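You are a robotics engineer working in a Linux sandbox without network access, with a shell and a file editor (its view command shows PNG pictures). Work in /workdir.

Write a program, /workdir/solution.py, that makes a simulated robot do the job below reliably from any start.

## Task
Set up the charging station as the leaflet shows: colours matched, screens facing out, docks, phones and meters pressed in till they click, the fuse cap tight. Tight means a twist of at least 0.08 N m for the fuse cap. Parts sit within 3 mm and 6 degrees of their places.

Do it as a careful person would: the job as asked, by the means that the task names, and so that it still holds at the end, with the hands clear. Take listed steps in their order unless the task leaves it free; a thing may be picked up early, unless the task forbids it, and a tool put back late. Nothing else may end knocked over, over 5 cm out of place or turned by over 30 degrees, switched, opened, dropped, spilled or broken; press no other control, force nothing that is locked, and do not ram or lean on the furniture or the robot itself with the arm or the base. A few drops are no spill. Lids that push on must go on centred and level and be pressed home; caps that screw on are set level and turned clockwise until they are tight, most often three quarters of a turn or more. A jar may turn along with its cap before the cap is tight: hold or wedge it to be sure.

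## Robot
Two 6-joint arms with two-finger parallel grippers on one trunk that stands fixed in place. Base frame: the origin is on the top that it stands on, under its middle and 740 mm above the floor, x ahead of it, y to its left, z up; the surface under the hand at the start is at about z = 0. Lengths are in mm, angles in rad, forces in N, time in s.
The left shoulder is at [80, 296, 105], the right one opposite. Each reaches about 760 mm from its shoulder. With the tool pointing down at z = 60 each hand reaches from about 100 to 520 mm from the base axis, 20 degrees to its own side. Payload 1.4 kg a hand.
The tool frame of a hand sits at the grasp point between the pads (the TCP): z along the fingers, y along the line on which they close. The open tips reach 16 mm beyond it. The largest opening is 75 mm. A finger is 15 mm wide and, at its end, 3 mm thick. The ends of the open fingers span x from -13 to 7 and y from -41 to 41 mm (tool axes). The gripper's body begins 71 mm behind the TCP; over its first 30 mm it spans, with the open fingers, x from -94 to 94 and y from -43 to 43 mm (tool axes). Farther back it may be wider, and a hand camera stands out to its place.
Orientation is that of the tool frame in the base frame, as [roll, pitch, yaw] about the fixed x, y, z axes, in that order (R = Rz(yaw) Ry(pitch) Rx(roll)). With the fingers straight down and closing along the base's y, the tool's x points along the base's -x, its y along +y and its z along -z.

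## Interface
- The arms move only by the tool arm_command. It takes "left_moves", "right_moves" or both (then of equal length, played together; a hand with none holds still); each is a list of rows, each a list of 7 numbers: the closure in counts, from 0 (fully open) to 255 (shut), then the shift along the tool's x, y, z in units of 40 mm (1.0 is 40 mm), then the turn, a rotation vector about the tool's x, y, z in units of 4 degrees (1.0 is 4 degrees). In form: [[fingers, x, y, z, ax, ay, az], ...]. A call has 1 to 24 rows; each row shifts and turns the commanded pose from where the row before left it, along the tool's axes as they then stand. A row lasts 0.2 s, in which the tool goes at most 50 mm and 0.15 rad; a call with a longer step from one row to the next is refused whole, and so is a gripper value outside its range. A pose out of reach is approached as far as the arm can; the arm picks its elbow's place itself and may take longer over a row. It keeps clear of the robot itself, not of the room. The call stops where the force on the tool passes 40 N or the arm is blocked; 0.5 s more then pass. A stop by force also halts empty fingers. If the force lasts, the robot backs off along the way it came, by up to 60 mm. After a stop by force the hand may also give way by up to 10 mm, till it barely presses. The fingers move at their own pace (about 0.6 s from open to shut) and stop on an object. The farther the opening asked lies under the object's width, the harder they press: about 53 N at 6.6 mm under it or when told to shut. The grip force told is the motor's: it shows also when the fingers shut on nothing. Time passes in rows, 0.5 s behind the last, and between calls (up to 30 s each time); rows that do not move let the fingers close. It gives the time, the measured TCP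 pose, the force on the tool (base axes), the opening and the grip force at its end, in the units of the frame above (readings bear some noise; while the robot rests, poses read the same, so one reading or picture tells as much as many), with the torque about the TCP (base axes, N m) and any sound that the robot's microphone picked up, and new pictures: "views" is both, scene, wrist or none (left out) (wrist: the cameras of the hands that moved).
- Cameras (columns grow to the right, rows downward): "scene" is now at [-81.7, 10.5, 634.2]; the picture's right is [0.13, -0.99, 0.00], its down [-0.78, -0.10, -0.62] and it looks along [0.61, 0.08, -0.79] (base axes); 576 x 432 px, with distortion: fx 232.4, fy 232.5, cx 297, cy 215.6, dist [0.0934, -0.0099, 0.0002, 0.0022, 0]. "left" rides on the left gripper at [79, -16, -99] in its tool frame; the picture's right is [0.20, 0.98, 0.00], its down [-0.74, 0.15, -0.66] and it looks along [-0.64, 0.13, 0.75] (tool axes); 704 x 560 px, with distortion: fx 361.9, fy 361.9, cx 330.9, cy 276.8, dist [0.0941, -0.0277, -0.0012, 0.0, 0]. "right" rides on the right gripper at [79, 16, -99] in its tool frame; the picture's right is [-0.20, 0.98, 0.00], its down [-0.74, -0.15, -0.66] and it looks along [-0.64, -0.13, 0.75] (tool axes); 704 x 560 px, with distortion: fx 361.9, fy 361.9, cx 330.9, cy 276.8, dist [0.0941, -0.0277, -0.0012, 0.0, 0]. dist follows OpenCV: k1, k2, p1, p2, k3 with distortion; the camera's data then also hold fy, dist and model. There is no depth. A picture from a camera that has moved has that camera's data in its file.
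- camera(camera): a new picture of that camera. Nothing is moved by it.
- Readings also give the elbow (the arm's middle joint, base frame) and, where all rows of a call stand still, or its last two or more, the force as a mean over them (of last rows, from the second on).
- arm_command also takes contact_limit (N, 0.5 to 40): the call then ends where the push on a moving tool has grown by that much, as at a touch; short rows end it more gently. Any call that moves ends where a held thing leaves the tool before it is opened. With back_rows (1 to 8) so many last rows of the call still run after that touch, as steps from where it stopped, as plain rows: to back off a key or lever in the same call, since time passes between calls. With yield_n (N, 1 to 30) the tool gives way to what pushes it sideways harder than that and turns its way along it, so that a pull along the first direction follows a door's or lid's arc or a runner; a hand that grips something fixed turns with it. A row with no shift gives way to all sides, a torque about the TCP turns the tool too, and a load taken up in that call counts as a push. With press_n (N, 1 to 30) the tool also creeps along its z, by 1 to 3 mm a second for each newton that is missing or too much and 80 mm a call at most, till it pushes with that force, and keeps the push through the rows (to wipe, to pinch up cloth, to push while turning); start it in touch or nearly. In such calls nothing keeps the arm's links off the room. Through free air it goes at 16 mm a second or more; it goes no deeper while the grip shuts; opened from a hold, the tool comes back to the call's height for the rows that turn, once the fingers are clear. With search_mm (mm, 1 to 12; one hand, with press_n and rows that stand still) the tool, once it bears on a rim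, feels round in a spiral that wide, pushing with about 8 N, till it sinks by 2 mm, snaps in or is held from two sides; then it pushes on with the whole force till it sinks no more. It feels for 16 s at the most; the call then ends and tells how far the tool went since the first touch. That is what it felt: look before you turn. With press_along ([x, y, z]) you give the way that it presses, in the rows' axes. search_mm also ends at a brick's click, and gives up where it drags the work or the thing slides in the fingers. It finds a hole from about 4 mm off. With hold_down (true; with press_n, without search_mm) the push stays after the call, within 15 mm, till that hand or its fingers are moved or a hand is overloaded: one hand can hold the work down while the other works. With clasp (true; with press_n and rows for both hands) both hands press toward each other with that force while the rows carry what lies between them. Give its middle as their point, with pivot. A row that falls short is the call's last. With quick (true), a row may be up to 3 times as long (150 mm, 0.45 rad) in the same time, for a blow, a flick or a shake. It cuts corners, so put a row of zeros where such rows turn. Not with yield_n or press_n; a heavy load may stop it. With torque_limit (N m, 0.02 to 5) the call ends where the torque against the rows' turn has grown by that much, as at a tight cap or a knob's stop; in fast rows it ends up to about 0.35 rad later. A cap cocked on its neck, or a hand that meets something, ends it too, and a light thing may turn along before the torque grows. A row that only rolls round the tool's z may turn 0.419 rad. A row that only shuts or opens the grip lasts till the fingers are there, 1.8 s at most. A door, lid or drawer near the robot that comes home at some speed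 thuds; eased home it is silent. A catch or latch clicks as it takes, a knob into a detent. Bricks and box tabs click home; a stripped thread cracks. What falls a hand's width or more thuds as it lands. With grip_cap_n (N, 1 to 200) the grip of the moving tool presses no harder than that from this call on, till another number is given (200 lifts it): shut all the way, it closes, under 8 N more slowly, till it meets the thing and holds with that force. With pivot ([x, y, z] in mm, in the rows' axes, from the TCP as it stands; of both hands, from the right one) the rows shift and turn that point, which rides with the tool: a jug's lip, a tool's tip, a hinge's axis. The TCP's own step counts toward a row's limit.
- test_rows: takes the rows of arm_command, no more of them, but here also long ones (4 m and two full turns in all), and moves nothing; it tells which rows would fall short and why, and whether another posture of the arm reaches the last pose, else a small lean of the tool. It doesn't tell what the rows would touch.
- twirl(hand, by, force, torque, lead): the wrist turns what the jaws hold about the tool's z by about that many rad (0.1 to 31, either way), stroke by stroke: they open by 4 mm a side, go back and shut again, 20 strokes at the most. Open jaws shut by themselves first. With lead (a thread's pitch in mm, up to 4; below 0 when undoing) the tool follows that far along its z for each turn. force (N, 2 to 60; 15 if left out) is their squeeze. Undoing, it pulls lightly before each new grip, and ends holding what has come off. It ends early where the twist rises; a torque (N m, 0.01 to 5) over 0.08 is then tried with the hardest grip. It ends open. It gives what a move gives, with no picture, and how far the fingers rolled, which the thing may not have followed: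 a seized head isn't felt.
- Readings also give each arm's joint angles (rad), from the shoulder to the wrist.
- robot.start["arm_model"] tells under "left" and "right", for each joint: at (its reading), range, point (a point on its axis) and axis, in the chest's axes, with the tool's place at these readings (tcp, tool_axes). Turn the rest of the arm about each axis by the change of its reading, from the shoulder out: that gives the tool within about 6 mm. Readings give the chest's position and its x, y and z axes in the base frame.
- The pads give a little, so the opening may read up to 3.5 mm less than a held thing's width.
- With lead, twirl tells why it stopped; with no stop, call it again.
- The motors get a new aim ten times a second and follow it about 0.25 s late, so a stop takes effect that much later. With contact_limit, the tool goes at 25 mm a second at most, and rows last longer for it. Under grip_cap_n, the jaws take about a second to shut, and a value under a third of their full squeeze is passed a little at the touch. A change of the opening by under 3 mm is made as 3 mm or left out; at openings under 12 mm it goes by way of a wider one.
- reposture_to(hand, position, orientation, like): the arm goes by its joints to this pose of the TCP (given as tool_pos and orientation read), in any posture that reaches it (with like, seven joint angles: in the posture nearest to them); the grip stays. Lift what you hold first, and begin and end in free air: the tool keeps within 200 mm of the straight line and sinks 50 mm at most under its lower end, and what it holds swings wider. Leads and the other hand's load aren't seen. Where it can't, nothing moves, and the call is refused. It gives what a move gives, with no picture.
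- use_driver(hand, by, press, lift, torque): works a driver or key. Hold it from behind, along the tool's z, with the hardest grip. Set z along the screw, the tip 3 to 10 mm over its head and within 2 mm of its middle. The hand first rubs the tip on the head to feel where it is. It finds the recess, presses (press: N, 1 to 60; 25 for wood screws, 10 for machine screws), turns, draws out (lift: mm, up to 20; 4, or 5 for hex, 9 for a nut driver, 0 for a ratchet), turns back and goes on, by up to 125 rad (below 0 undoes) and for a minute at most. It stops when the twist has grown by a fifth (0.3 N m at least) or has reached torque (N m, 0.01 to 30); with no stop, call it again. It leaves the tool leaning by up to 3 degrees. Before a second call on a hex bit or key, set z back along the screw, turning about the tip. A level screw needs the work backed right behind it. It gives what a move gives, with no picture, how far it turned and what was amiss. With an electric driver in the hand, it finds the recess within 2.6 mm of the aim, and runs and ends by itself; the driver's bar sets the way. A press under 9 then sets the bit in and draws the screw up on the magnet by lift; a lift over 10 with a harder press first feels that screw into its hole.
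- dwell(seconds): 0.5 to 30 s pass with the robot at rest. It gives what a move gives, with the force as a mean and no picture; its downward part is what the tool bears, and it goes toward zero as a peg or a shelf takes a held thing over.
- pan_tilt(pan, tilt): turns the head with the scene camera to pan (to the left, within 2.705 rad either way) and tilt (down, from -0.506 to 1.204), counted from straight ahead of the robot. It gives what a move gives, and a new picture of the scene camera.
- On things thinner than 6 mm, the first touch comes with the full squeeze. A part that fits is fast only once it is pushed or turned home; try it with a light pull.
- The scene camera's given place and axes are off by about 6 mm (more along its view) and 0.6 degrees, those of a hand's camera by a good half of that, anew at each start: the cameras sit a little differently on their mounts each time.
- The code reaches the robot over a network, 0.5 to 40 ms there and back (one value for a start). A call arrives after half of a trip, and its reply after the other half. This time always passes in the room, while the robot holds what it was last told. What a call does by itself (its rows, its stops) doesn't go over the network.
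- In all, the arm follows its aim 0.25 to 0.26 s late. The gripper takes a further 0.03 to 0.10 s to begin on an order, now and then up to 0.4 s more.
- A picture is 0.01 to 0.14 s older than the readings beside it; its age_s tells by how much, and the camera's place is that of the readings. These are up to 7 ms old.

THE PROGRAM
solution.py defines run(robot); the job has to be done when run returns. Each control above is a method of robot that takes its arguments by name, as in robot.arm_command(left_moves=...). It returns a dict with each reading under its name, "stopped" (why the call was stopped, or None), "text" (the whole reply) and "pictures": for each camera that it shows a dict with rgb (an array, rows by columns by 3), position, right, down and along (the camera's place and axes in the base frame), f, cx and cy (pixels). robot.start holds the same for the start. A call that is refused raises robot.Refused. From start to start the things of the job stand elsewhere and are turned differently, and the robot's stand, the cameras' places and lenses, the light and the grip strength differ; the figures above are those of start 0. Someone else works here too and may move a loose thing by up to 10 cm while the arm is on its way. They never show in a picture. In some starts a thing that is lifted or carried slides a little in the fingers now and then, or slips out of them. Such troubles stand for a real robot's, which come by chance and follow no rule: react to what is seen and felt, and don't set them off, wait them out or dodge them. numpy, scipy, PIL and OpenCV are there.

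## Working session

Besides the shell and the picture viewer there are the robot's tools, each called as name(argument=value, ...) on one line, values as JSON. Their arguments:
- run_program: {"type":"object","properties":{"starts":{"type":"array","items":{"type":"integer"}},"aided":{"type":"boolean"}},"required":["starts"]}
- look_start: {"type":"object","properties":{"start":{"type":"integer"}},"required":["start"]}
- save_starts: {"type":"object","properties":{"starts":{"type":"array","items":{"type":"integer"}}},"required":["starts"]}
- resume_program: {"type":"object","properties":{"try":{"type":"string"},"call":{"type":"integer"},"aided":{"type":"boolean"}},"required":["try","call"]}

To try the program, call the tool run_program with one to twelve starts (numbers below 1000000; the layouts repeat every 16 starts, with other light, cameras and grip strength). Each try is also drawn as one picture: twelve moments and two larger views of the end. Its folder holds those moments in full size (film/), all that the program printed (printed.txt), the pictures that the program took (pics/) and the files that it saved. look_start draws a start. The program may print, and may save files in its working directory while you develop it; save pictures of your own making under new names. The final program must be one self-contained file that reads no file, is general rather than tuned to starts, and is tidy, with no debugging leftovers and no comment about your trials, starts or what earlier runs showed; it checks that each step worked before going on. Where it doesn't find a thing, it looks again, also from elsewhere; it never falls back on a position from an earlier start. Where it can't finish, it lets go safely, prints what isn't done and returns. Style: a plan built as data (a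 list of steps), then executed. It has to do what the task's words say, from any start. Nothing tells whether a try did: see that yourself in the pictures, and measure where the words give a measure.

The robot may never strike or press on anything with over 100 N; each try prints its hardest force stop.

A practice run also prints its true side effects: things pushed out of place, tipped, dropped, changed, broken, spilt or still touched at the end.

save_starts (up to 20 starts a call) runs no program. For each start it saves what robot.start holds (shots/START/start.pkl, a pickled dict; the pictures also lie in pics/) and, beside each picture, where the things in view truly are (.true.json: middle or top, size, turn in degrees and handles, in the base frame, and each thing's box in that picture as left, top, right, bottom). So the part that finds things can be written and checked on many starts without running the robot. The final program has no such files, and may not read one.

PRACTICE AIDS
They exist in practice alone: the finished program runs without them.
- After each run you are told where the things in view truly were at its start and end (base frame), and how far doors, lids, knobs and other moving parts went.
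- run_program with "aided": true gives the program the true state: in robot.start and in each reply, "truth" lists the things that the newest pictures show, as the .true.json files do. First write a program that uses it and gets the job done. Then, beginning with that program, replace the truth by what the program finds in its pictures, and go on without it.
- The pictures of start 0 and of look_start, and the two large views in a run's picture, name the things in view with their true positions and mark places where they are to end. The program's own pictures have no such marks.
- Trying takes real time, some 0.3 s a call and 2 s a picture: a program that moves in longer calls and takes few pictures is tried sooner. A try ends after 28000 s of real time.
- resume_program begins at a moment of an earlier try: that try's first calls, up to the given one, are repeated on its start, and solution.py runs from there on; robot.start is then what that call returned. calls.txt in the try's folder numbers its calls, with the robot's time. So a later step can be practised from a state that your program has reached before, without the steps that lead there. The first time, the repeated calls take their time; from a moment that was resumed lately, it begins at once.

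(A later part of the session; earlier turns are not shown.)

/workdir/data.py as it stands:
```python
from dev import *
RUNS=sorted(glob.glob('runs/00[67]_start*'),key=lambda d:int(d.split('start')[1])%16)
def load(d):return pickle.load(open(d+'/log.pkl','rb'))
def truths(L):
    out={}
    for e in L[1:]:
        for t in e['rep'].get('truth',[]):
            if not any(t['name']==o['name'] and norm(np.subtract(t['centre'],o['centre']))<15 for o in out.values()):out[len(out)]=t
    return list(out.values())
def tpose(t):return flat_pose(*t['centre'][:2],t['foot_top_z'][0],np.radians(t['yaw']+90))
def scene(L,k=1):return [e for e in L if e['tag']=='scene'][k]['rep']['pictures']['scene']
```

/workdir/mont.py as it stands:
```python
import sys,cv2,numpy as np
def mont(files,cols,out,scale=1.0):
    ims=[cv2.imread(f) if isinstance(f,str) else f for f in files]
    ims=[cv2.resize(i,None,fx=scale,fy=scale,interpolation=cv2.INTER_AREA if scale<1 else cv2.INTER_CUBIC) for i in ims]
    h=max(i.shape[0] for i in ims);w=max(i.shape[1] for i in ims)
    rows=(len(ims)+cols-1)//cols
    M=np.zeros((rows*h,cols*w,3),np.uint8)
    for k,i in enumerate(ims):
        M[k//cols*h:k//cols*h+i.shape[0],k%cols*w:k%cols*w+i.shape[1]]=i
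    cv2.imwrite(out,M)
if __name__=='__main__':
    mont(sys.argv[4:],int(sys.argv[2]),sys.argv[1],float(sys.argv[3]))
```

```bash
cd /workdir && cat src/65_bench.py src/70_worker.py
```

```text
# ---------------------------------------------------------------- keeping track of the bench

SLOT_PLAY = {"phone": spread((0.8, 0.8, 0.3), (0.7, 2, 1)), "rest": spread((0.8, 0.8, 0.3), (0.7, 2.5, 1)),
             "meter": spread((1.2, 1.2, 0.5), (5, 5, 4)), "fuse": spread((0.6, 0.6, 0.3), (3, 3, 0.1))}
SNUG = spread((0.25, 0.25, 0.6), (0.4, 0.8, 0.5))
BENCH_TOP = 1.2


def level_doubt(mm, yaw):
    """The doubt of something that stands level on the bench."""
    return spread((mm, mm, 1.0), (0.7, 0.7, yaw))


class Bench:
    """The things of the job and their seats, found and followed in pictures."""

    def __init__(self, robot):
        self.robot, self.arms = robot, [Arm(robot, side) for side in ("left", "right")]
        self.station, self.leaflet = Thing("station", "station", STATION), Thing("leaflet", "leaflet", LEAFLET)
        self.racks = {kind: Thing(kind + " rack", "rack", rack_shape(kind)) for kind in RACKS}
        self.fuse, self.cap = Thing("fuse", "fuse", FUSE), Thing("fuse cap", "cap", CAP)
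        self.rests = [Thing("back rest", "rest", REST) for _ in BAYS]
        self.meters = [Thing("meter", "meter", METER) for _ in BAYS]
        self.docks = {bay: Thing(bay + " dock", "dock", dock_shape(bay)) for bay in BAYS}
        self.phones = {bay: Thing(bay + " phone", "phone", phone_shape(bay)) for bay in BAYS}
        stock = {"phone": self.phones.values(), "rest": self.rests, "meter": [*self.meters, self.fuse]}
        self.things = [self.station, self.leaflet, *self.racks.values(), self.cap, *self.docks.values(),
                       *itertools.chain(*stock.values())]
        for kind, parts in stock.items():
            (_, _, top), feet = RACKS[kind]
            for part, foot in zip(parts, feet):
                part.seat = Seat(self.racks[kind], pose(foot), top - foot[2], SLOT_PLAY[part.kind])
        self.seats = {"fuse": Seat(self.station, pose((*HOLDER, -4)), 13.5, spread(0.3, (1.5, 1.5, 0.1)), drop=8.4),
                      "cap": Seat(self.station, pose((*HOLDER, 6.5)), 13.5, spread((0.3, 0.3, 2), (1, 1, 0.1)), mouth=3.5)}
        for bay, y in BAYS.items():
            for kind, depth in (("rest", 20), ("dock", 8.5), ("meter", 10)):
                self.seats[kind, bay] = Seat(self.station, pose((HOLES[kind][0], y, -depth)), depth, SNUG, kind != "rest")
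            self.seats["phone", bay] = Seat(self.docks[bay], pose((10, 0, 20.1)), 6.4, SNUG, True)
        self.survey, self.unsure, self.installed = Survey(self.arms, self.things), {self.racks["phone"]}, set()

    def room(self, arm):
        return Room(arm, [other for other in self.arms if other is not arm], self.things, self.survey)

    def put(self, thing, T, cov):
        """Notes that a thing stands on the bench at T, with all that is in it."""
        self.survey.put(thing, T, cov)
        for part in self.things:
            if part.seat and part.seat.base is thing:
                self.seat(part, part.seat)
        if thing.kind in HANDLING:
            thing.seat = Seat(None, T)

    def seat(self, part, seat):
        part.seat = seat
        self.survey.put(part, shifted(seat.T, -seat.drop * Z), seat.play, seat.base)

    def others(self, thing):
        return [(other.shape, other.T, min(1.5 + self.survey.sway(other, thing) / 2, 6)) for other in self.things
                if other is not thing and other.T is not None]

    def see(self, view, thing):
        """Looks for a thing where it is believed to be, and learns from it if it is there."""
        if thing.T is None:
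            return False
        doubt = self.survey.doubt(view, thing)
        fit = Fit(view, thing.shape, thing.T, 2 * doubt + 4 * thing.roughness, self.others(thing))
        if np.trace(doubt[:3, :3]) > 30 and fit.support > 0.5:
            fit = Fit(view, thing.shape, fit.T, 0.2 * doubt + 4 * thing.roughness, self.others(thing))
        return self.accept(view, thing, fit)

    def accept(self, view, thing, fit):
        count, support = {"station": (45, 0.8), "rack": (18, 0.8), "leaflet": (60, 0.5)}.get(thing.kind, (20, 0.65))
        good = fit.count >= count and fit.support >= support
        if good:
            self.survey.learn(view, thing, fit)
        return good

    def head_view(self, pan=0.12, tilt=1.0):
        return self.survey.view(self.robot.pan_tilt(pan=pan, tilt=tilt)["pictures"]["scene"])

    def hand_view(self, arm):
        """A view from the hand, from its last move if that took one, set right by the station if it shows."""
        if arm.side not in (arm.reply.get("pictures") or {}):
            arm.reply = {**arm.reply, "pictures": self.robot.camera(camera=arm.side)["pictures"]}
        view = self.survey.view(arm.reply["pictures"][arm.side], arm)
        view.holds_part = arm.held is not None and self.see_held(view)
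        view.shows_station = self.see(view, self.station)
        return view

    def see_held(self, view):
        """Measures how the part sits in the hand."""
        arm = view.arm
        tool = view.T @ inv(arm.mount)
        back = carry_over(inv(pose(PINCH)) @ arm.in_hand)
        held, view.blinds = view.blinds[1:], view.blinds[:1]
        others = [(thing.shape, thing.T, 1.0) for thing in self.things if thing.T is not None]
        for play in (spread((1.2, 0.7, 1.2), (1.2, 2, 1.5)), spread((4, 1, 4), (2, 8, 3))):
            fit = Fit(view, arm.held.shape, tool @ arm.in_hand, back @ play @ back.T, others)
            if fit.count >= 15 and fit.support > 0.7:
                arm.in_hand = inv(tool) @ fit.T
                self.survey.locate(view)
                return True
        view.blinds += held
        return False

    def mount_camera(self, arm):
        """Finds where the camera sits on the hand, from the fingers in its picture."""
        view = View(arm.reply["pictures"][arm.side], arm.gains)
        view.T, view.blinds = arm.nominal_mount, [(PALM, np.eye(4), 0)]
        A = carry_over(inv(view.T))
        fit = Fit(view, finger_shape(round(arm.opening)), np.eye(4), A @ spread((2, 2, 4), 0.3) @ A.T)
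        if fit.support > arm.mount_support:
            arm.mount, arm.mount_support = inv(fit.T) @ arm.nominal_mount, fit.support

    def spot_station(self, view):
        """Finds the station in a view that may be far off, first by its coloured labels."""
        around = None if self.station.T is None else self.station.T[:3, 3]
        for T in spot_sketch(view, station_sketch(), STATION_TOP, (-8, 0, 8), around)[:2]:
            if around is None:
                self.survey.put(self.station, T, spread((40, 40, 0.3), (0.1, 0.1, 5)))
            doubt = self.survey.doubt(view, self.station) * 0.5
            for shape, share in ((LABELS, 1), (STATION, 0.3), (STATION, 0.05)):
                fit = Fit(view, shape, T, doubt * share, self.others(self.station))
                T = fit.T
            if self.accept(view, self.station, fit):
                return True
        if around is None:
            self.station.T = None
        return False

    def spot_rack(self, view, kind):
        """Finds a rack afresh. Where no match is confirmed by its edges, the best is kept for a closer look."""
        rack = self.racks[kind]
        matches = spot_sketch(view, rack_sketch(kind), MAT, range(-40, 41, 10), None if rack.T is None else rack.T[:3, 3])
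        for T in matches + matches[:1]:
            self.put(rack, T, level_doubt(12, 4))
            if self.see(view, rack):
                return True
        return False

    def blobs(self, view, part):
        """Places on the bench where the view shows something that may be the part, the likeliest first."""
        known = [(apply(thing.T, solid.points), 4 if thing.kind == "station" else 9) for thing in self.things
                 if thing.T is not None and thing is not part and thing.kind not in ("leaflet", "dock")
                 for solid in thing.shape.solids]
        known.append((apply(self.leaflet.T, [(x, y, z) for x, z in ((14, 23), (160, 258)) for y in (-213, 213)]), 0))
        look, size = ("dark", 23) if part.kind == "cap" else (part.name.split()[0], 38)
        return [(score, spot) for score, spot in spot_blobs(view, look, size, 14, known)
                if -600 < spot[1] - self.station.T[1, 3] < 500]

    def identify(self, view, part, spot):
        """Fits a loose part to a blob, trying every way round. Says whether one way is clearly the right one."""
        self.put(part, flat_pose(*spot[:2], BENCH_TOP), level_doubt(7, 0.1 if part.kind in ROUND else 14))
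        doubt, others = self.survey.doubt(view, part), self.others(part)
        fits = [Fit(view, part.shape, part.T @ pose(R=rot(Z, yaw)), doubt, others)
                for yaw in np.radians(range(0, 360, 360 if part.kind in ROUND else 30))]
        best = max(fits, key=lambda fit: fit.support)
        rival = max([fit.support for fit in fits if abs(gap(best.T, fit.T)[5]) > 0.5], default=0)
        if best.support < max(0.75, rival + 0.05) or best.seen < 0.4:
            return False
        self.put(part, flat_pose(*best.T[:2, 3], BENCH_TOP, yaw_of(best.T)), level_doubt(7, 0.1 if part.kind in ROUND else 5))
        return self.accept(view, part, best)

    def sort_phones(self, view):
        """Tells by their colours which phone stands in which slot of the rack."""
        seats = [phone.seat for phone in self.phones.values()]
        rim = [(x, y, z) for x, z in ((0, 124), (-5, 122)) for y in range(-20, 21, 4)]
        pixels = [view.project(apply(seat.T, rim))[None] for seat in seats]
        shares = np.array([[view.sample(uv, colour_maps(view)[bay]).mean() for uv in pixels] for bay in BAYS])
        order = max(itertools.permutations(range(len(BAYS))), key=lambda slots: shares[range(len(BAYS)), slots].sum())
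        for phone, slot in zip(self.phones.values(), order):
            self.seat(phone, seats[slot])
        return shares[range(len(BAYS)), order].min() > 0.25

# ---------------------------------------------------------------- moving about and looking

class Worker(Bench):
    """Moves the arms about the bench and finds what is not where it was believed to be."""

    def travel(self, arm, goal, opening=None, look=False):
        """Takes a hand through free air to joint angles, with the other one out of the way."""
        for other in self.arms:
            if other is not arm and travel(other.angles, other.parked) > 60:
                self.park(other)
        self.move(arm, goal, opening, look)

    def move(self, arm, goal, opening=None, look=False):
        room, load = self.room(arm), (arm.held, arm.in_hand) if arm.held else None
        if room.clearance(arm.angles, arm.opening, load)[0] < FREE - 5:
            way = room.way_out(arm.tool, arm.opening, load, least=-30) or [shifted(arm.tool, 30 * Z)]
            arm.follow(arm.line(way[-1]), 0.3)
        arm.settle()
        path = room.path(arm.angles, goal, max(arm.opening, opening or 0), load)
        if path is None:
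            raise Trouble("there is no free way for the hand")
        if arm.follow(path, 0.7 if load else 1.0, opening=opening, look=look):
            raise Trouble("the arm was stopped on its way")

    def park(self, arm):
        self.move(arm, arm.parked)

    def viewpoints(self, point, distance, arms=None):
        """Places (arm, joint angles) from which a hand sees a point, the best first and each unlike those before."""
        places = []
        for arm in arms or self.arms:
            reach = point - arm.chain.points[0]
            bearing = np.degrees(np.arctan2(reach[1], reach[0]))
            ways = np.array(list(itertools.product(range(-75, 76, 15), range(0, 61, 12), (1, 1.3, 1.7))))
            T = np.array([pose(point, tool_axes(bearing + turn, tilt)) @ pose(-far * distance * Z) for turn, tilt, far in ways])
            q, margin = arm.solve(T)
            fine = margin > 0.08
            fine[fine] = self.room(arm).clearance(q[fine], WIDEST) > 28
            for angles, tool, (_, tilt, far) in zip(q[fine], T[fine], ways[fine]):
                eye, spots = (tool @ arm.mount)[:3, 3], point + 12 * np.r_[np.eye(3), -np.eye(3)[:2]]
                hidden = sum(solid.hides(apply(inv(thing.T), eye), apply(inv(thing.T), spots)) for thing in self.things
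                             if thing.T is not None and norm(apply(thing.T, thing.middle) - point) > 20
                             for solid in thing.shape.solids if thing.T[2, 3] + solid.points[:, 2].max() > point[2] + 5)
                cost = (2 * far + ((tilt - 20) / 30) ** 2 + 4 * np.mean(hidden > 0) + norm(reach) / 150
                        + abs(np.arctan2(tool[1, 0], -tool[0, 0])) * 0.6 + travel(arm.angles, angles) / 1500)
                places.append((cost, arm, angles, eye))
        places.sort(key=lambda place: place[0])
        while places:
            _, arm, angles, eye = places[0]
            yield arm, angles
            places = [place for place in places if norm(place[3] - eye) > 90]

    def views_of(self, point, distance, count, arms=None):
        """Up to count views of a point from different sides."""
        for arm, angles in itertools.islice(self.viewpoints(point, distance, arms), count):
            try:
                self.travel(arm, angles, WIDEST, look=True)
            except Trouble:
                continue
            self.mount_camera(arm)
            yield self.hand_view(arm)

    def head_views(self):
        """Views of the whole bench, with the arms out of the way in one manner after another."""
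        for swing, pan, tilt in ((0, 0.12, 1.0), (-0.45, 0.3, 1.1), (0.5, -0.1, 0.9)):
            for arm in self.arms:
                goal = arm.parked + swing * np.eye(6)[0] * (1 if arm.side == "left" else -0.4)
                if travel(arm.angles, goal) > 60:
                    self.move(arm, goal) if self.station.T is not None else arm.follow(goal, look=True)
            yield self.head_view(pan, tilt)

    def survey_bench(self):
        """Lifts the hands out of the way and finds the station, the racks and the loose parts."""
        for arm in self.arms:
            arm.follow(np.r_[arm.line(pose(arm.tool[:3, 3] + (-10, 0, 75), tool_axes(0, 25))), [arm.parked]], look=True)
            self.mount_camera(arm)
        for view in self.head_views():
            if self.station.T is None:
                if not self.spot_station(view):
                    continue
                self.survey.put(self.leaflet, self.station.T @ pose((145, -15, -36)), spread((4, 45, 1), (0.3, 1, 1)), self.station)
                self.see(view, self.leaflet)
            self.see(view, self.station)
            for kind, rack in self.racks.items():
                if rack.T is None:
                    self.spot_rack(view, kind)
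            if self.racks["phone"].T is not None:
                self.sort_phones(view)
            for part in (*self.docks.values(), self.cap):
                for _, spot in self.blobs(view, part)[:1] if part.T is None else []:
                    self.put(part, flat_pose(*spot[:2], BENCH_TOP), level_doubt(8, 0.1))
                    self.unsure.add(part)
            if all(thing.T is not None for thing in self.things):
                break
        if self.station.T is None:
            raise Trouble("the station was not found")

    def calibrate(self, arm):
        """Lets a hand look at the station until its errors are known."""
        good = 0
        for view in self.views_of(apply(self.station.T, (0, 40 if arm.side == "left" else -70, 0)), 170, 5, [arm]):
            good += view.shows_station or self.spot_station(view)
            self.glance(view)
            if good == 2:
                return
        raise Trouble(f"the {arm.side} hand did not find the station")

    def glance(self, view):
        """Learns from the racks and loose parts that happen to show."""
        for thing in self.things[2:]:
            if thing.T is not None and thing not in self.unsure and not (thing.seat and thing.seat.base) and view.shows(thing):
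                self.see(view, thing)

    def find(self, part):
        """Looks at a part from near by, and searches for it if it is not there."""
        for attempt in range(4):
            if part.T is not None:
                for view in self.views_of(apply(part.T, part.middle), 95, 2):
                    if self.recognise(view, part):
                        return
            self.search(part, attempt)
        raise Trouble(f"the {part.name} was not found")

    def recognise(self, view, part):
        base = part.seat.base
        if base and base.kind == "rack":
            if not self.see(view, base) and not self.spot_rack(view, base.name.split()[0]):
                return False
            if part.kind == "phone" and base in self.unsure and self.sort_phones(view):
                self.unsure.discard(base)
            for other in self.things:
                if other is not part and other.seat and other.seat.base is base:
                    self.see(view, other)
        found = part not in self.unsure and self.see(view, part)
        if not found and not base:
            near = [spot for _, spot in self.blobs(view, part) if norm(spot - part.T[:3, 3]) < 140]
            before = part.T
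            found = any(self.identify(view, part, spot) for spot in near[:2])
            if not found:
                self.put(part, before, level_doubt(8, 0.1))
                self.unsure.add(part)
        if found:
            self.unsure.discard(part)
        return found

    def search(self, part, attempt):
        """Looks over the whole bench for a part, or for the rack that it is in."""
        view = next(itertools.islice(self.head_views(), attempt % 3, None))
        self.see(view, self.station)
        if part.seat and part.seat.base and part.seat.base.kind == "rack":
            self.spot_rack(view, part.seat.base.name.split()[0])
            return
        for _, spot in self.blobs(view, part)[:1]:
            self.put(part, flat_pose(*spot[:2], BENCH_TOP), level_doubt(8, 0.1))
            self.unsure.add(part)
```

```bash
cd /workdir && cat src/75_job.py src/80_plan.py devtail.py build.py sm.py lg.sh rp.py
```

```text
# ---------------------------------------------------------------- handling the parts

NUDGES = [(0, 0), (0, 0), (1.5, 0), (-1.5, 0), (0, 1.2), (0, -1.2), (3, 0), (-3, 0)]
WIGGLE = np.array([(0, 0, -2), (0, 0, -4), *[(3 * np.cos(a), 3 * np.sin(a), -4) for a in np.arange(10) * np.pi / 4], (0, 0, -2)])


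class Handler(Worker):
    """Picks parts up and sets them into seats."""

    def goals(self, part, seat):
        """The seat in each of the ways that the part may be turned in it."""
        turns = range(0, 360, 15) if part.kind in ROUND else (0, 180) if part.kind == "rest" else (0,)
        return [seat.turned(np.radians(turn)) for turn in turns]

    def occupant(self, seat):
        return next((part for part in self.things if seat.same(part.seat)), None)

    def stages(self, part):
        """Seats where a part can be set down for a change of grip."""
        if part.kind in ("rest", "meter"):
            seats = [self.seats[part.kind, bay] for bay in BAYS]
            seats = [seat.but(offset=shifted(seat.offset, 2 * Z), depth=seat.depth - 2, clicks=False) if seat.clicks else seat
                     for seat in seats if not self.occupant(seat)]
            return [turned for seat in seats for turned in self.goals(part, seat)]
        if part.kind not in ("dock", "cap"):
            return []
        room = self.room(self.arms[0])
        grid = np.mgrid[-260:-70:30, -330:340:35].reshape(2, -1).T + self.station.T[:2, 3]
        T = np.array([flat_pose(*spot, BENCH_TOP) for spot in grid])
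        space = room.distance(T, np.array([[0, 0, 40, 0.0]]), [part], 200, floor=False)
        T = T[(space > 48) & (abs(grid[:, 0] - self.station.T[0, 3] + 186) > 22)]
        return [Seat(None, spot @ pose(R=rot(Z, yaw))) for spot in T for yaw in np.radians((-40, 0, 40))]

    def route(self, parts, seat):
        """Which of the parts is best brought into the seat, and by which legs (grip, seat)."""
        rooms = {arm: self.room(arm) for arm in self.arms}
        routers, best = [Router(part, rooms) for part in parts], (np.inf, [], None)
        for hops in (1, 2, 3):
            for router in routers if best[0] > REGRIP * hops else []:
                stages = self.stages(router.part) if hops > 1 else ()
                best = min(best, (*router.route(self.goals(router.part, seat), stages, hops), router.part), key=lambda way: way[0])
        if not best[1]:
            raise Trouble(f"no grip was found for the {parts[0].name}")
        return best[2], best[1]

    def close_on(self, part, grip):
        """Takes the open hand to a part and shuts it."""
        arm = grip.arm
        way = self.room(arm).way_out(part.T @ grip.T, grip.opening, least=-1)
        if way is None:
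            raise Trouble(f"the way to the {part.name} is blocked")
        self.travel(arm, arm.solve(way[-1])[0][0], grip.opening, look=True)
        planned = part.T
        if not self.recognise(self.hand_view(arm), part):
            self.unsure.add(part)
            raise Trouble(f"the {part.name} is not where it was")
        if norm(gap(planned, part.T) * np.repeat([1, 60], 3)) > 14:
            raise Trouble(f"the {part.name} has moved")
        arm.follow(arm.line(shifted(part.T @ grip.T, 5 * Z)), 0.3, look=True)
        self.see(self.hand_view(arm), part)
        arm.reach(part.T @ grip.T)
        arm.set_fingers(0)
        if abs(arm.opening + 1 - grip.width) > 3:
            arm.set_fingers(grip.opening)
            self.unsure.add(part)
            raise Trouble(f"the fingers missed the {part.name}")

    def pick(self, part, grip):
        arm, seat = grip.arm, part.seat
        self.close_on(part, grip)
        in_hand = inv(arm.tool) @ part.T
        arm.held, arm.width, part.T, part.seat = part, arm.opening, None, None
        arm.in_hand = squared(in_hand, apply(grip.T, PINCH), part.kind in ROUND)
        arm.follow(arm.line(shifted(arm.tool, (seat.depth + 10) * Z)), 0.15, look=True)
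        self.hand_view(arm)

    def holding(self, arm, seat, height):
        """The tool's pose that holds the part at a height above its place in a seat."""
        return shifted(seat.T, height * Z) @ inv(arm.in_hand)

    def look_at(self, arm, seat):
        """How the held part lies from its place in a seat."""
        view = self.hand_view(arm)
        if seat.base and seat.base is not self.station:
            self.see(view, seat.base)
        return gap(seat.T, arm.tool @ arm.in_hand)

    def place(self, arm, seat):
        part = arm.held
        way = self.room(arm).way_out(self.holding(arm, seat, 0), arm.opening, (part, arm.in_hand), seat.depth + 10, least=-1)
        if way is None:
            raise Trouble(f"the way to the seat of the {part.name} is blocked")
        self.travel(arm, arm.solve(way[-1])[0][0], look=True)
        self.look_at(arm, seat)
        if seat.depth:
            self.enter(arm, seat)
            self.push_home(arm, seat)
        else:
            arm.reach(self.holding(arm, seat, 6))
            arm.lower(seat.T[:3, 3], 5)
        self.release(arm, seat)

    def enter(self, arm, seat):
        """Brings the part's foot into the mouth of its seat, feeling round for it if need be."""
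        for nudge in NUDGES:
            arm.settle()
            arm.follow(arm.line(self.holding(arm, seat, seat.depth + 15)), 0.2)
            for _ in range(2):
                arm.follow(arm.line(self.holding(arm, seat, seat.depth + 7)), 0.1, look=True)
                miss = self.look_at(arm, seat)
                if norm(miss[:2]) < 4 and norm(miss[3:]) < 0.035 and miss[2] > seat.depth + 2:
                    break
            rim, inside = apply(seat.T, seat.mouth * Z) + (*nudge, 0), max(seat.mouth - 2.6, 1.8)
            arm.steer(rim)
            arm.lower(rim, 5, look=True)
            if self.look_at(arm, seat)[2] < inside:
                return
            arm.press(arm.angles, WIGGLE, look=True)
            if self.look_at(arm, seat)[2] < inside:
                return
        raise Trouble(f"the {arm.held.name} did not go into its seat")

    def push_home(self, arm, seat):
        """Pushes the part down as far as it goes: harder and harder until it clicks, if it is to click."""
        arm.sounds.clear()
        arm.follow(arm.line(self.holding(arm, seat, 0)), 0.1)
        home = arm.solve(self.holding(arm, seat, 0))[0][0]
        if seat.drop:
            return
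        for force in range(6, 35, 4) if seat.clicks else (4, 8, 12):
            arm.press(home, np.outer([force - 2, force], -Z))
            if arm.sounds or (not seat.clicks and gap(seat.T, arm.tool @ arm.in_hand)[2] < 0.5):
                break
        arm.press(home, np.outer([force / 2, 0], -Z), look=True)
        self.look_at(arm, seat)

    def release(self, arm, seat):
        part, arm.held = arm.held, None
        opening = min(arm.opening + 12, WIDEST)
        arm.set_fingers(opening)
        self.seat(part, seat)
        way = self.room(arm).way_out(arm.tool, opening, least=-30) or [shifted(arm.tool, 30 * Z)]
        arm.follow(arm.line(way[-1]), 0.25, look=True)
        self.see(self.hand_view(arm), part)

    def set_down(self, arm, seats):
        """Sets the held part into the first of the seats that takes it."""
        for seat in seats:
            try:
                return self.place(arm, seat)
            except Trouble as trouble:
                if arm.held is None or arm.has_lost() or seat is seats[-1]:
                    raise
                print(f"{trouble}; trying again")

    def install(self, parts, seat):
        """Brings one of the parts into a seat, by way of other places if need be."""
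        parts = [part for part in parts if part not in self.installed]
        for _ in range(4):
            for part in parts:
                if part in self.unsure or self.survey.sway(part, self.station) > 3.5:
                    self.find(part)
            part, legs = self.route(parts, seat)
            (grip, goal), origin = legs[0], part.seat
            self.pick(part, grip)
            self.set_down(grip.arm, [goal, goal.but(), origin])
            if seat.same(part.seat):
                self.installed.add(part)
                return
            parts = [part]
        raise Trouble(f"the {parts[0].name} did not get into its seat")


def squared(in_hand, point, round_part):
    """A part's pose in the hand once the shut fingers have centred it and turned it flat against them."""
    R = in_hand[:3, :3]
    across = unit(Y - R[:, 2] * R[1, 2]) if round_part else max([*R.T, *-R.T], key=lambda axis: axis[1])
    R = Rotation.from_rotvec(np.cross(across, Y)).as_matrix() @ R
    return pose(apply(in_hand, point) * (1, 0, 1) - R @ point, R)

# ---------------------------------------------------------------- the job

CAP_OPENING, CAP_SQUEEZE, CAP_TWIST = 40, 30, 0.15


class Job(Handler):
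    """The steps of the job."""

    def around_cap(self, tilt, headings, sink=0.0):
        """Tool poses that pinch the cap on its neck."""
        centre = apply(self.seats["cap"].T, HANDLING["cap"][0][0]) - sink * Z
        return np.array([pose(centre, tool_axes(heading, tilt)) @ pose(-PINCH) for heading in headings])

    def sweep(self):
        """The arm, tilt and headings of the best clockwise stroke round the cap."""
        headings, strokes = np.arange(150, -151, -10), []
        for arm, tilt in itertools.product(self.arms, (8, 16, 24, 32)):
            q, margin = arm.solve(self.around_cap(tilt, headings))
            fine = (margin > 0.08) & (self.room(arm).clearance(q, CAP_OPENING, without=[self.cap, self.fuse]) > 1)
            for first, count in itertools.product(range(len(headings)), range(3, 16)):
                part = slice(first, first + count)
                if first + count <= len(headings) and fine[part].all() and abs(np.diff(q[part], axis=0)).max() < 0.45:
                    cost = tilt / 15 + abs(headings[part].mean()) / 40 + 3 * np.exp(-margin[part].min() / 0.12) - 4 * np.log(count)
                    strokes.append((cost, arm, tilt, headings[part]))
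        if not strokes:
            raise Trouble("no hand can turn the cap")
        return min(strokes, key=lambda stroke: stroke[0])[1:]

    def stroke(self, arm, tilt, headings, pace):
        """Turns the cap from the first of the headings on. Gives how many degrees it went, and whether it held."""
        arm.settle()
        arm.reach(self.around_cap(tilt, headings[:1])[0], 3)
        arm.set_fingers(0, grip_cap_n=CAP_SQUEEZE)
        start, gripped = arm.tool, abs(arm.opening + 1 - HANDLING["cap"][2]) < 3
        held = gripped and arm.follow(arm.solve(self.around_cap(tilt, headings, 3.5))[0], pace, torque_limit=CAP_TWIST)
        turned = np.degrees(-yaw_of(arm.tool @ inv(start)))
        say('STROKE',turned,held,arm.reply[arm.side+'_moment'],arm.force,arm.opening,arm.tool[2,3]-start[2,3])
        arm.set_fingers(CAP_OPENING, grip_cap_n=200)
        if not gripped:
            raise Trouble("the fingers missed the fuse cap")
        back = [heading for heading in headings if heading > headings[0] - turned][::-1] or headings[:1]
        arm.follow(arm.solve(self.around_cap(tilt, back, -4))[0], look=True)
        self.hand_view(arm)
        return turned, bool(held)

    def tighten(self):
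        """Turns the cap clockwise, stroke by stroke, until it holds against two strokes running."""
        arm, tilt, headings = self.sweep()
        start = self.around_cap(tilt, headings[:1], -4)[0]
        way = self.room(arm).way_out(start, CAP_OPENING, least=-1) or [shifted(start, 40 * Z)]
        self.travel(arm, arm.solve(way[-1])[0][0], CAP_OPENING, look=True)
        self.hand_view(arm)
        arm.follow(arm.line(start), 0.3, look=True)
        self.hand_view(arm)
        total, held = 0.0, False
        while total < 6 * 360:
            before, (turned, held) = held, self.stroke(arm, tilt, headings, 0.25 if held else 0.8)
            total += max(turned, 20)
            if before and held and turned < 20:
                return
        raise Trouble("the fuse cap did not get tight")

    def recover(self):
        for arm in self.arms:
            if arm.held:
                part, arm.held = arm.held, None
                say('LOST',part.name,arm.tool[:3,3]);print('LOST',part.name)
                self.installed.add(part)
                arm.set_fingers(arm.width + 12)

    def plan(self):
        """The steps in the leaflet's order, as (what, action, arguments)."""
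        front_first = sorted(BAYS, key=lambda bay: self.phones[bay].seat.offset[0, 3])
        steps = [(f"aiming the {arm.side} hand", self.calibrate, (arm,)) for arm in self.arms]
        steps += [("the fuse", self.install, ([self.fuse], self.seats["fuse"])),
                  ("the fuse cap", self.install, ([self.cap], self.seats["cap"])),
                  ("tightening the fuse cap", self.tighten, ())]
        steps += [(f"the {bay} bay's back rest", self.install, (self.rests, self.seats["rest", bay])) for bay in BAYS]
        steps += [(f"the {bay} dock", self.install, ([self.docks[bay]], self.seats["dock", bay])) for bay in BAYS]
        steps += [(f"the {bay} phone", self.install, ([self.phones[bay]], self.seats["phone", bay])) for bay in front_first]
        steps += [(f"the {bay} bay's meter", self.install, (self.meters, self.seats["meter", bay])) for bay in BAYS]
        return steps + [(f"clearing the {arm.side} hand", self.park, (arm,)) for arm in self.arms]

    def attempt(self, what, action, arguments):
        say('STEP',what)
        for _ in range(4):
            try:
                action(*arguments)
                return True
            except Trouble as trouble:
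                print(f"{what}: {trouble}");say('TROUBLE',trouble)
                lost = any(arm.held for arm in self.arms)
                self.recover()
                if lost:
                    return False
        return False


def run(robot):
    job = Job(robot)
    job.survey_bench()
    undone = [step[0] for step in job.plan() if not job.attempt(*step)]
    print("not done: " + ", ".join(undone) if undone else "done")

# ---- dev only
import pickle,os,sys,time,traceback
np.set_printoptions(precision=2,suppress=True,linewidth=200)
_src=open('/workdir/dev.py').read();exec(_src[_src.index('def show'):_src.index('from mont')])
DEV=dict(clock=0,n=0,job=None,log=None,pic=0,last=None,img=True)
def say(*a):
    print('%6.1f #%d'%(DEV['clock'],DEV['n']),*a,file=DEV['log'],flush=True)
class Tap:
    def __init__(s,r):
        s.r=r;s.start=r.start;s.Refused=r.Refused;s.f=open('tape.pkl','wb') if not isinstance(r,Replay) else None
        if s.f:pickle.dump(r.start,s.f)
    def __getattr__(s,name):
        def call(**k):
            rep=getattr(s.r,name)(**k);DEV['n']+=1;DEV['clock']=rep.get('clock',DEV['clock']);DEV['last']=rep
            if s.f:
                r2=dict(rep);r2['pictures']={c:{**p,'rgb':cv2.imencode('.png',np.asarray(p['rgb']),[16,1])[1]} for c,p in (rep.get('pictures') or {}).items()};pickle.dump((name,k,r2),s.f);s.f.flush()
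            extra=[l for l in rep.get('text','').splitlines() if not l.startswith(('left','right','clock','chest','head','stops so far'))]
            if (extra or rep.get('stopped')) and name!='camera':say('   TEXT',name,rep.get('stopped'),extra)
            return rep
        return call
class Replay:
    class Refused(Exception):pass
    def __init__(s,d):s.f=open(d+'/tape.pkl','rb');s.start=pickle.load(s.f)
    def __getattr__(s,name):
        def call(**k):
            n,k0,rep=pickle.load(s.f);assert n==name,(n,name)
            for p in rep['pictures'].values():p['rgb']=cv2.imdecode(p['rgb'],1)
            return rep
        return call
class Resumed(BaseException):pass
class Switch:
    def __init__(s,d,n,live):s.rep=Replay(d);s.start=s.rep.start;s.n=n;s.live=live;s.Refused=live.Refused
    def __getattr__(s,name):
        s.n-=1
        if s.n==-1:raise Resumed
        return getattr(s.rep if s.n>=0 else s.live,name)
def resume(d,n,live):
    """the Job of an earlier run after n calls, with today's classes"""
    d='/workdir/runs/'+d;old={};exec(open(d+'/solution.py').read().split('# ---- dev only')[0],old);old['say']=lambda *a:None
    B=old['Bench'];i0=B.__init__;jobs=[]
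    def init(s,r):jobs.append(s);i0(s,r)
    B.__init__=init;old['print']=lambda *a:None
    try:
        if os.path.exists(d+'/exp.py'):exec(open(d+'/exp.py').read(),old);old['experiment'](Switch(d,n,live),int(d.split('start')[-1]))
        else:old['run'](Switch(d,n,live))
    except (Resumed,old['Trouble']):pass
    j=jobs[0];j.__class__=Job;j.survey.__class__=Survey;j.robot=live
    for a in j.arms:a.__class__=Arm;a.chain.__class__=Chain;a.robot=live;a.read(live.start)
    for t in j.things:
        t.__class__=Thing
        if t.seat:t.seat.__class__=Seat
    for s in j.seats.values():s.__class__=Seat
    say('RESUMED');return j
def wrap_method(cls,name,after):
    old=getattr(cls,name)
    def new(self,*a,**k):
        r=old(self,*a,**k);after(self,r,*a,**k);return r
    setattr(cls,name,new)
FITS=[]
def _acc(b,r,v,t,f):
    FITS.append((v,f))
    if f.count>=6:say('   fit',t.name,'ok' if r else 'NO',f.count,'%.2f'%f.support,gap(f.guess,f.T)*np.repeat([1,57.3],3))
wrap_method(Bench,'accept',_acc)
_F=Fit.__init__
def _fi(s,*a,**k):_F(s,*a,**k);DEV['fit']=s
Fit.__init__=_fi
def _held(b,r,v):
    f=DEV['fit'];FITS.append((v,f));say('   held',r,f.count,'%.2f'%f.support,gap(f.guess,f.T)*np.repeat([1,57.3],3),'sd',np.sqrt(np.diag(f.cov))*np.repeat([1,57.3],3))
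wrap_method(Bench,'see_held',_held)
def flush_pics():
    if FITS and DEV['img']:
        v=FITS[0][0];os.makedirs('dbg',exist_ok=True);cv2.imwrite('dbg/%04d.jpg'%v.n,show(v,[f for _,f in FITS],flip=v.arm is not None),[1,92])
    FITS.clear()
_V=Survey.view
def _view(s,p,arm=None):
    flush_pics();v=_V(s,p,arm);v.n=DEV['n'];return v
Survey.view=_view
wrap_method(Handler,'look_at',lambda j,r,a,s:say('  miss',r*np.repeat([1,57.3],3),'depth',s.depth,'F',a.force))
def _rt(j,r,ps,s):p=r[0];say('ROUTE',p.name,p.T[:3,3],'%.0f'%np.degrees(yaw_of(p.T)),[(g.arm.side,'t%.0f z%.0f w%.0f'%(np.degrees(np.arccos(-g.T[2,2])),apply(g.T,PINCH)[2],g.width),s.T[:2,3]) for g,s in r[1]])
wrap_method(Handler,'route',_rt)
def _fol(a,r,path,pace=1,**k):
    want=np.reshape(path,(-1,6))[-1];T=a.chain.forward(want)[0][0];pt=a.in_hand[:3,3] if a.held else PINCH
    say('    move',a.side[0],pace,'err',apply(a.tool,pt)-apply(T,pt),'dq',((a.angles-want)*1000).round(),'lag',((a.aim-a.q)*1000).round(),r or '')
wrap_method(Arm,'follow',_fol)
wrap_method(Arm,'press',lambda a,r,g,f,**k:say('    press',np.reshape(f,(-1,3))[-1],apply(a.tool,a.foot)-apply(a.chain.forward(g)[0][0],a.foot),'F',a.force,r or ''))
wrap_method(Arm,'sight',lambda a,r,p:say('      sight',(r*1000)[[1,3,4]].round(),apply(a.tool,a.foot)-p))
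wrap_method(Arm,'lower',lambda a,r,p,b,**k:say('    lower',apply(a.tool,a.foot)-p,'F',a.force))
wrap_method(Arm,'set_fingers',lambda a,r,o,**k:say('    fingers',o,a.opening,a.reply[a.side+'_grip_force']))
_run=run
def run(robot):
    DEV['log']=open('log.txt','w');t0=time.process_time();robot=Tap(robot)
    try:
        if os.path.exists('/workdir/exp.py'):
            open('exp.py','w').write(open('/workdir/exp.py').read());exec(open('/workdir/exp.py').read(),globals());experiment(robot,int(os.getcwd().split('start')[-1]))
        else:_run(robot)
    except Exception:
        say(traceback.format_exc());print(traceback.format_exc()[-400:])
    flush_pics();print('clock %.0f calls %d cpu %.0f'%(DEV['clock'],DEV['n'],time.process_time()-t0))
import glob,sys
s=''.join(open(f).read() for f in sorted(glob.glob('/workdir/src/*.py')))
if 'final' not in sys.argv:s+=open('/workdir/devtail.py').read()
open('/workdir/solution.py','w').write(s);print(len(s.splitlines()),'lines')
import sys,re
for d in sys.argv[1:]:
    L=open('runs/'+d+'/log.txt').read().splitlines();out=[];cur=None
    for l in L:
        m=re.match(r'\s*([\d.]+) #(\d+) +(\S+)(.*)',l)
        if not m:continue
        t,n,k,r=float(m[1]),int(m[2]),m[3],m[4]
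        if k=='STEP':
            w=r.replace('the ','').replace(" bay's",'').replace('back ','').split();cur=['%s#%d'%(''.join(x[:2] for x in w),n)];out.append(cur)
        elif cur is None:continue
        elif k=='ROUTE':cur.append('|'+'+'.join(a[0]+b for a,b in re.findall(r"'(left|right)', 't(\d+)",r)))
        elif k=='lower':cur.append('L')
        elif k=='press' and '-2.]' in r[:16]:cur.append('w')
        elif k=='press':
            f=re.findall(r'-?[\d.]+',r)[2]
            if SN:=locals().get('snap'):cur.append('S%.0f'%-float(f));snap=False
        elif k=='TEXT':
            if 'snap' in r:snap=True
            elif 'torque grew' not in r:cur.append('<'+re.sub(r'^\s*\S+ ','',r)[:48]+'>')
        elif k=='move' and locals().get('snap'):cur.append('S0');snap=False
        elif k=='TROUBLE' and cur[-1][0]!='!':cur.append('!'+' '.join(r.split()[-3:]))
        elif k=='STROKE':cur.append('s')
        elif k=='held' and 'False' in r:cur.append('h')
    print(d,' '.join(c[0]+':'+''.join(c[1:]) for c in out if len(c)>1))
#!/bin/bash
# lg.sh run from to : log lines of calls from..to
awk -v a=$2 -v b=$3 '{n=substr($2,2)+0} n>=a&&n<=b' runs/$1/log.txt | grep -v -e ' sight' | sed -e 's/ dq .*lag \[[^]]*\]//; s/ sd \[.*//; s/  */ /g; s/^ *[0-9.]* //' | cut -c1-${4:-130}
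"""offline replay of a run with its own source; returns the namespace and all (view, thing, fit)"""
import pickle,os,sys
def replay(d,exp=None,upto=10**9,keep=lambda t:True):
    g={};src=open(d+'/solution.py').read();exec(src,g);g['DEV']['log']=open('/dev/null','w');g['DEV']['img']=False
    out=[];B=g['Bench'];old=B.accept
    def acc(b,v,t,f):
        g['JOB']=b
        if keep(t):out.append((g['DEV']['n'],v,t,f,b.station.T.copy() if b.station.T is not None else None,t.seat))
        if g['DEV']['n']>upto:raise EOFError
        return old(b,v,t,f)
    B.accept=acc
    r=g['Tap'](g['Replay'](d))
    e=exp or (d+'/exp.py' if os.path.exists(d+'/exp.py') else None)
    try:
        if e:exec(open(e).read(),g);g['experiment'](r,int(d.split('start')[-1]))
        else:g['_run'](r)
    except (EOFError,g['Trouble']):pass
    return g,out
```

```bash
cd /workdir && python sm.py 019_start0 019_start1 019_start5 019_start6 019_start9 019_start10 | cut -c1-900; ls runs/019_start0 | head -20; cat plantest.py; cat dev.py | head -60
```

```text
019_start0 fu#13:|r20LwLwh fuca#39:|r16LhwhLhh tifuca#68:sssssssss rere#143:|r60!where it was yere#287:!was not found grre#475:!was not found blre#663:!was not found redo#851:|r24+l32L|r44Lw<stopped in row 3 (right hand): the arm was block>S18h yedo#895:|l32LwS22 grdo#924:|l32LS22 bldo#949:|l32LwS18 grph#979:|l36!where it was reph#1122:|l28!where it was blph#1265:|l48!where it was yeph#1408:|l28!where it was reme#1551:|l32LS10 yeme#1573:|l32LwS10 grme#1595:|l32LS10 blme#1616:|l36LwS10
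019_start1 fu#13:|r20Lh fuca#29:|r16!where it was|r16Lhh tifuca#55:sssssssss rere#130:|r48Lw yere#157:|r36Lw grre#178:|r28L blre#197:|r28L redo#216:|l32LS14 yedo#242:|l32LwS18 grdo#272:|l32+r32L|l32hLS14 bldo#313:|l24+r28L|l24+r4+r24<stopped in row 4 (left hand): the force on the t>L!the blue dock grph#342:|l36LS6 reph#364:|l28LS6 blph#385:|l28LS10 yeph#410:|l28!where it was reme#553:|r40LwS22 yeme#577:|r28LwS22 grme#601:|r28hhLhwhhLhwhhLhwhhLhS22h blme#645:|r32LS14
019_start5 fu#13:|r20Lw fuca#32:|r16hLhwhh tifuca#56:sssssssss rere#130:|r44+l28LwLwLwLwLwLwLwLwLwLwLwLwLwLwLwLwL|r32+l32hLw|r60Lw yere#339:|r44Lw grre#366:|r32L blre#387:|r28Lw redo#409:|r20+l32L!the red dock yedo#427:|r36hLS10 grdo#455:|l28LhwLhwhS26h bldo#494:|l36hLS18<None ['heard: pop']> grph#519:|l36!where it was reph#662:|l24LS10 blph#684:|l48!where it was yeph#827:|l28!where it was reme#970:|l32LwLwS22 yeme#1004:|l24hhLhS10h grme#1029:|l36!where it was blme#1169:!was not found
019_start6 fu#13:|r20Lwh fuca#31:|r16Lhh tifuca#54:sssssssss rere#130:|r52+l28LwL!the back rest yere#162:|r52LwLwhhLwLw grre#202:|r36Lw blre#225:|r28!where it was redo#364:|l28LhS22h yedo#389:|l28+l28L|l28LhS22h grdo#427:|l28+l28L|l28LhwhS26h bldo#472:|l32+r32L|l20<stopped in row 4 (left hand): the held thing lef>!of the hand grph#501:|l32L<stopped in row 1 (left hand): the arm was blocke> reph#534:|l28LS10
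019_start9 fu#13:|r20Lh fuca#31:|r16Lhwhh tifuca#56:sssssssss rere#127:|r44!where it was yere#280:!was not found grre#468:!was not found blre#656:!was not found redo#844:|l20LwS14h yedo#868:|l32Lw<stopped in row 3 (left hand): the arm was blocke><stopped in row 7 (left hand): the arm was blocke>S0 grdo#898:|l40LS26 bldo#929:|l44hLwS14 grph#961:|l40LS10 reph#983:|l28L<stopped in row 3 (left hand): the arm was blocke><stopped in row 7 (left hand): the force on the t> blph#1016:|l56LS6 yeph#1038:|l32!where it was reme#1181:|r36LwS10 yeme#1207:|r32hLS10 grme#1227:|r28LwS18 blme#1251:!for the meter
019_start10 fu#13:|r20hL fuca#31:|r16LwhLhwhh tifuca#67:sssssssss rere#138:|r48Lw yere#165:|r36!where it was grre#308:!was not found blre#496:!was not found redo#684:|l32LS18 yedo#708:|l32LwS10h grdo#732:|r20hLwS14 bldo#759:|l32+r32hL|l40LwLwh<stopped in row 3 (left hand): the arm was blocke>S22h grph#810:|l40!where it was reph#954:|l28!where it was blph#1097:!the blue phone yeph#1097:|l28!where it was reme#1240:|r40hLwS14 yeme#1263:|r32LS22 grme#1288:|r32LwS26 blme#1317:|r32LwS14
calls.txt
dbg
film
film.png
log.txt
pics
printed.txt
solution.py
tape.pkl
from data import *
LAY=pickle.load(open('layouts.pkl','rb'))
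def world(d):
    L=load(d)
    class R:start=L[0]['rep']
    b=Job(R);lay=LAY[d];z=np.zeros((6,6))
    b.survey.put(b.station,flat_pose(*lay['S'][:3,3]),z);b.survey.put(b.leaflet,lay['leaflet'],z)
    for k in RACKS:b.put(b.racks[k],lay[k],z)
    for ph,f in zip(b.phones.values(),(1,3,0,2)):b.seat(ph,Seat(b.racks['phone'],pose(RACKS['phone'][1][f]),24,SLOT_PLAY['phone']))
    for c in BAYS:b.put(b.docks[c],lay[c],z)
    b.put(b.cap,lay['dark'],z)
    for a in b.arms:a.q=a.parked
    return b
def desc(part,T,g):
    W=T@g.T;return '%s h%d t%d z%d'%(g.arm.side[0],np.degrees(np.arctan2(-W[1,0],-W[0,0])),np.degrees(np.arccos(-W[2,2])),apply(g.T,PINCH)[2])
if __name__=='__main__':
  for k in map(int,sys.argv[1:]):
    d=RUNS[k];b=world(d);t0=time.time();print('==',k,b.station.T[:2,3].round())
    steps=[([b.fuse],b.seats['fuse']),([b.cap],b.seats['cap'])]+[(b.rests,b.seats['rest',c]) for c in BAYS]+[([b.docks[c]],b.seats['dock',c]) for c in BAYS]+[([b.phones[c]],b.seats['phone',c]) for c in ('green','red','blue','yellow')]+[(b.meters,b.seats['meter',c]) for c in BAYS]
    o=[]
    for parts,seat in steps:
        t1=time.time();parts=[p for p in parts if p.seat.base is not b.station];part=parts[0]
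        try:
            part,legs=b.route(parts,seat);T=part.T;txt=[]
            for g,s in legs:txt.append(desc(part,T,g)+'>h%d'%np.degrees(yaw_of(s.T@g.T@pose(R=rot(Z,np.pi)))));T=s.T
        except Trouble as e:txt=['NONE']
        b.seat(part,seat);o.append(part.kind[:2]+str(parts.index(part))*(len(parts)>1)+': '+' + '.join(txt)+('(%.0fs)'%(time.time()-t1) if time.time()-t1>3 else ''))
    print(' | '.join(o),'%.0f s'%(time.time()-t0),flush=True)
import pickle,glob,time,sys,os
for _f in sorted(glob.glob('/workdir/src/*.py')): exec(compile(open(_f).read(),_f,'exec'))
np.set_printoptions(precision=2,suppress=True,linewidth=200)
def show(view,fits=(),crop=None,scale=1,flip=True,pts=(),pad=30,size=None):
    im=(255*np.clip(view.image/1.25,0,1)**.7).astype(np.uint8)[...,::-1]
    if crop is True:
        uv=np.concatenate([f.edges.uv for f in fits if f.count>=6]+[p for p in pts]);lo=np.maximum(uv.min(0)-pad,0).astype(int);hi=np.minimum(uv.max(0)+pad,view.size).astype(int);crop=(*lo,*hi)
    x0,y0,x1,y1=crop or (0,0,*view.size)
    if size:scale=min(size[0]/(x1-x0),size[1]/(y1-y0))
    im=cv2.resize(np.ascontiguousarray(im[y0:y1,x0:x1]),None,fx=scale,fy=scale,interpolation=cv2.INTER_CUBIC)
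    def dots(uv,col):
        for u in np.rint((uv-(x0,y0)+.5)*scale-.5).astype(int):
            if 0<=u[0]<im.shape[1] and 0<=u[1]<im.shape[0]:im[u[1]:u[1]+1+(scale>2.5),u[0]:u[0]+1+(scale>2.5)]=col
    for f in fits:
        if f.count>=6:dots(f.edges.uv[f.found],(0,255,0));dots(f.edges.uv[~f.found],(255,0,255))
    for p in pts:dots(p,(0,255,255))
    return np.ascontiguousarray(im[::-1,::-1]) if flip else im
from mont import mont
from scipy.spatial import cKDTree
def tune(build,P,keys,fits,rounds=4,reach=(4,3,2,2,2,2,2,2),covs=None,pri=3.):
    """refine model parameters P[keys] over fits (each keeps its own pose and prior)"""
    for it in range(rounds):
        sh=build(P);alt=[build({**P,k:P[k]+.05}) for k in keys]
        H=np.eye(len(keys))/pri**2;g=np.zeros(len(keys));rs=[]
        for f in fits:
            f.shape=sh;f.refine(reach[it],reach[it]/3);e=Edges(f.view,sh,f.T,f.others,2.5)
            if e.count<10:continue
            off,tr=e.nearest(reach[it]);w=tr*e.weight**2/(1+(off/(reach[it]/3))**2)**2/.09;D=[]
            for s2 in alt:
                e2=Edges(f.view,s2,f.T,f.others,2.5);dd,ii=cKDTree(np.c_[e2.uv,30*e2.normal]).query(np.c_[e.uv,30*e.normal])
                D.append(np.where(dd<2.5,((e2.uv[ii]-e.uv)*e.normal).sum(1),0)/.05)
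            D=np.clip(np.array(D).T,-8,8);C=np.linalg.inv(e.J.T@(w[:,None]*e.J)+f.prior);B=D.T@(w[:,None]*e.J)
            H+=D.T@(w[:,None]*D)-B@C@B.T;g+=D.T@(w*off)-B@C@(e.J.T@(w*off)-f.prior@gap(f.guess,f.T));rs.append(off[tr>.3])
        d=np.linalg.solve(H,g)
        for k,x in zip(keys,d):P[k]=float(P[k]+x)
    sd=np.sqrt(np.diag(np.linalg.inv(H)))
    print('med|res| %.3f'%np.median(abs(np.concatenate(rs))),'support %.2f'%np.mean([f.support for f in fits]),' '.join(f'{k}={P[k]:.2f}({s:.2f})' for k,s in zip(keys,sd)))
    return P
```

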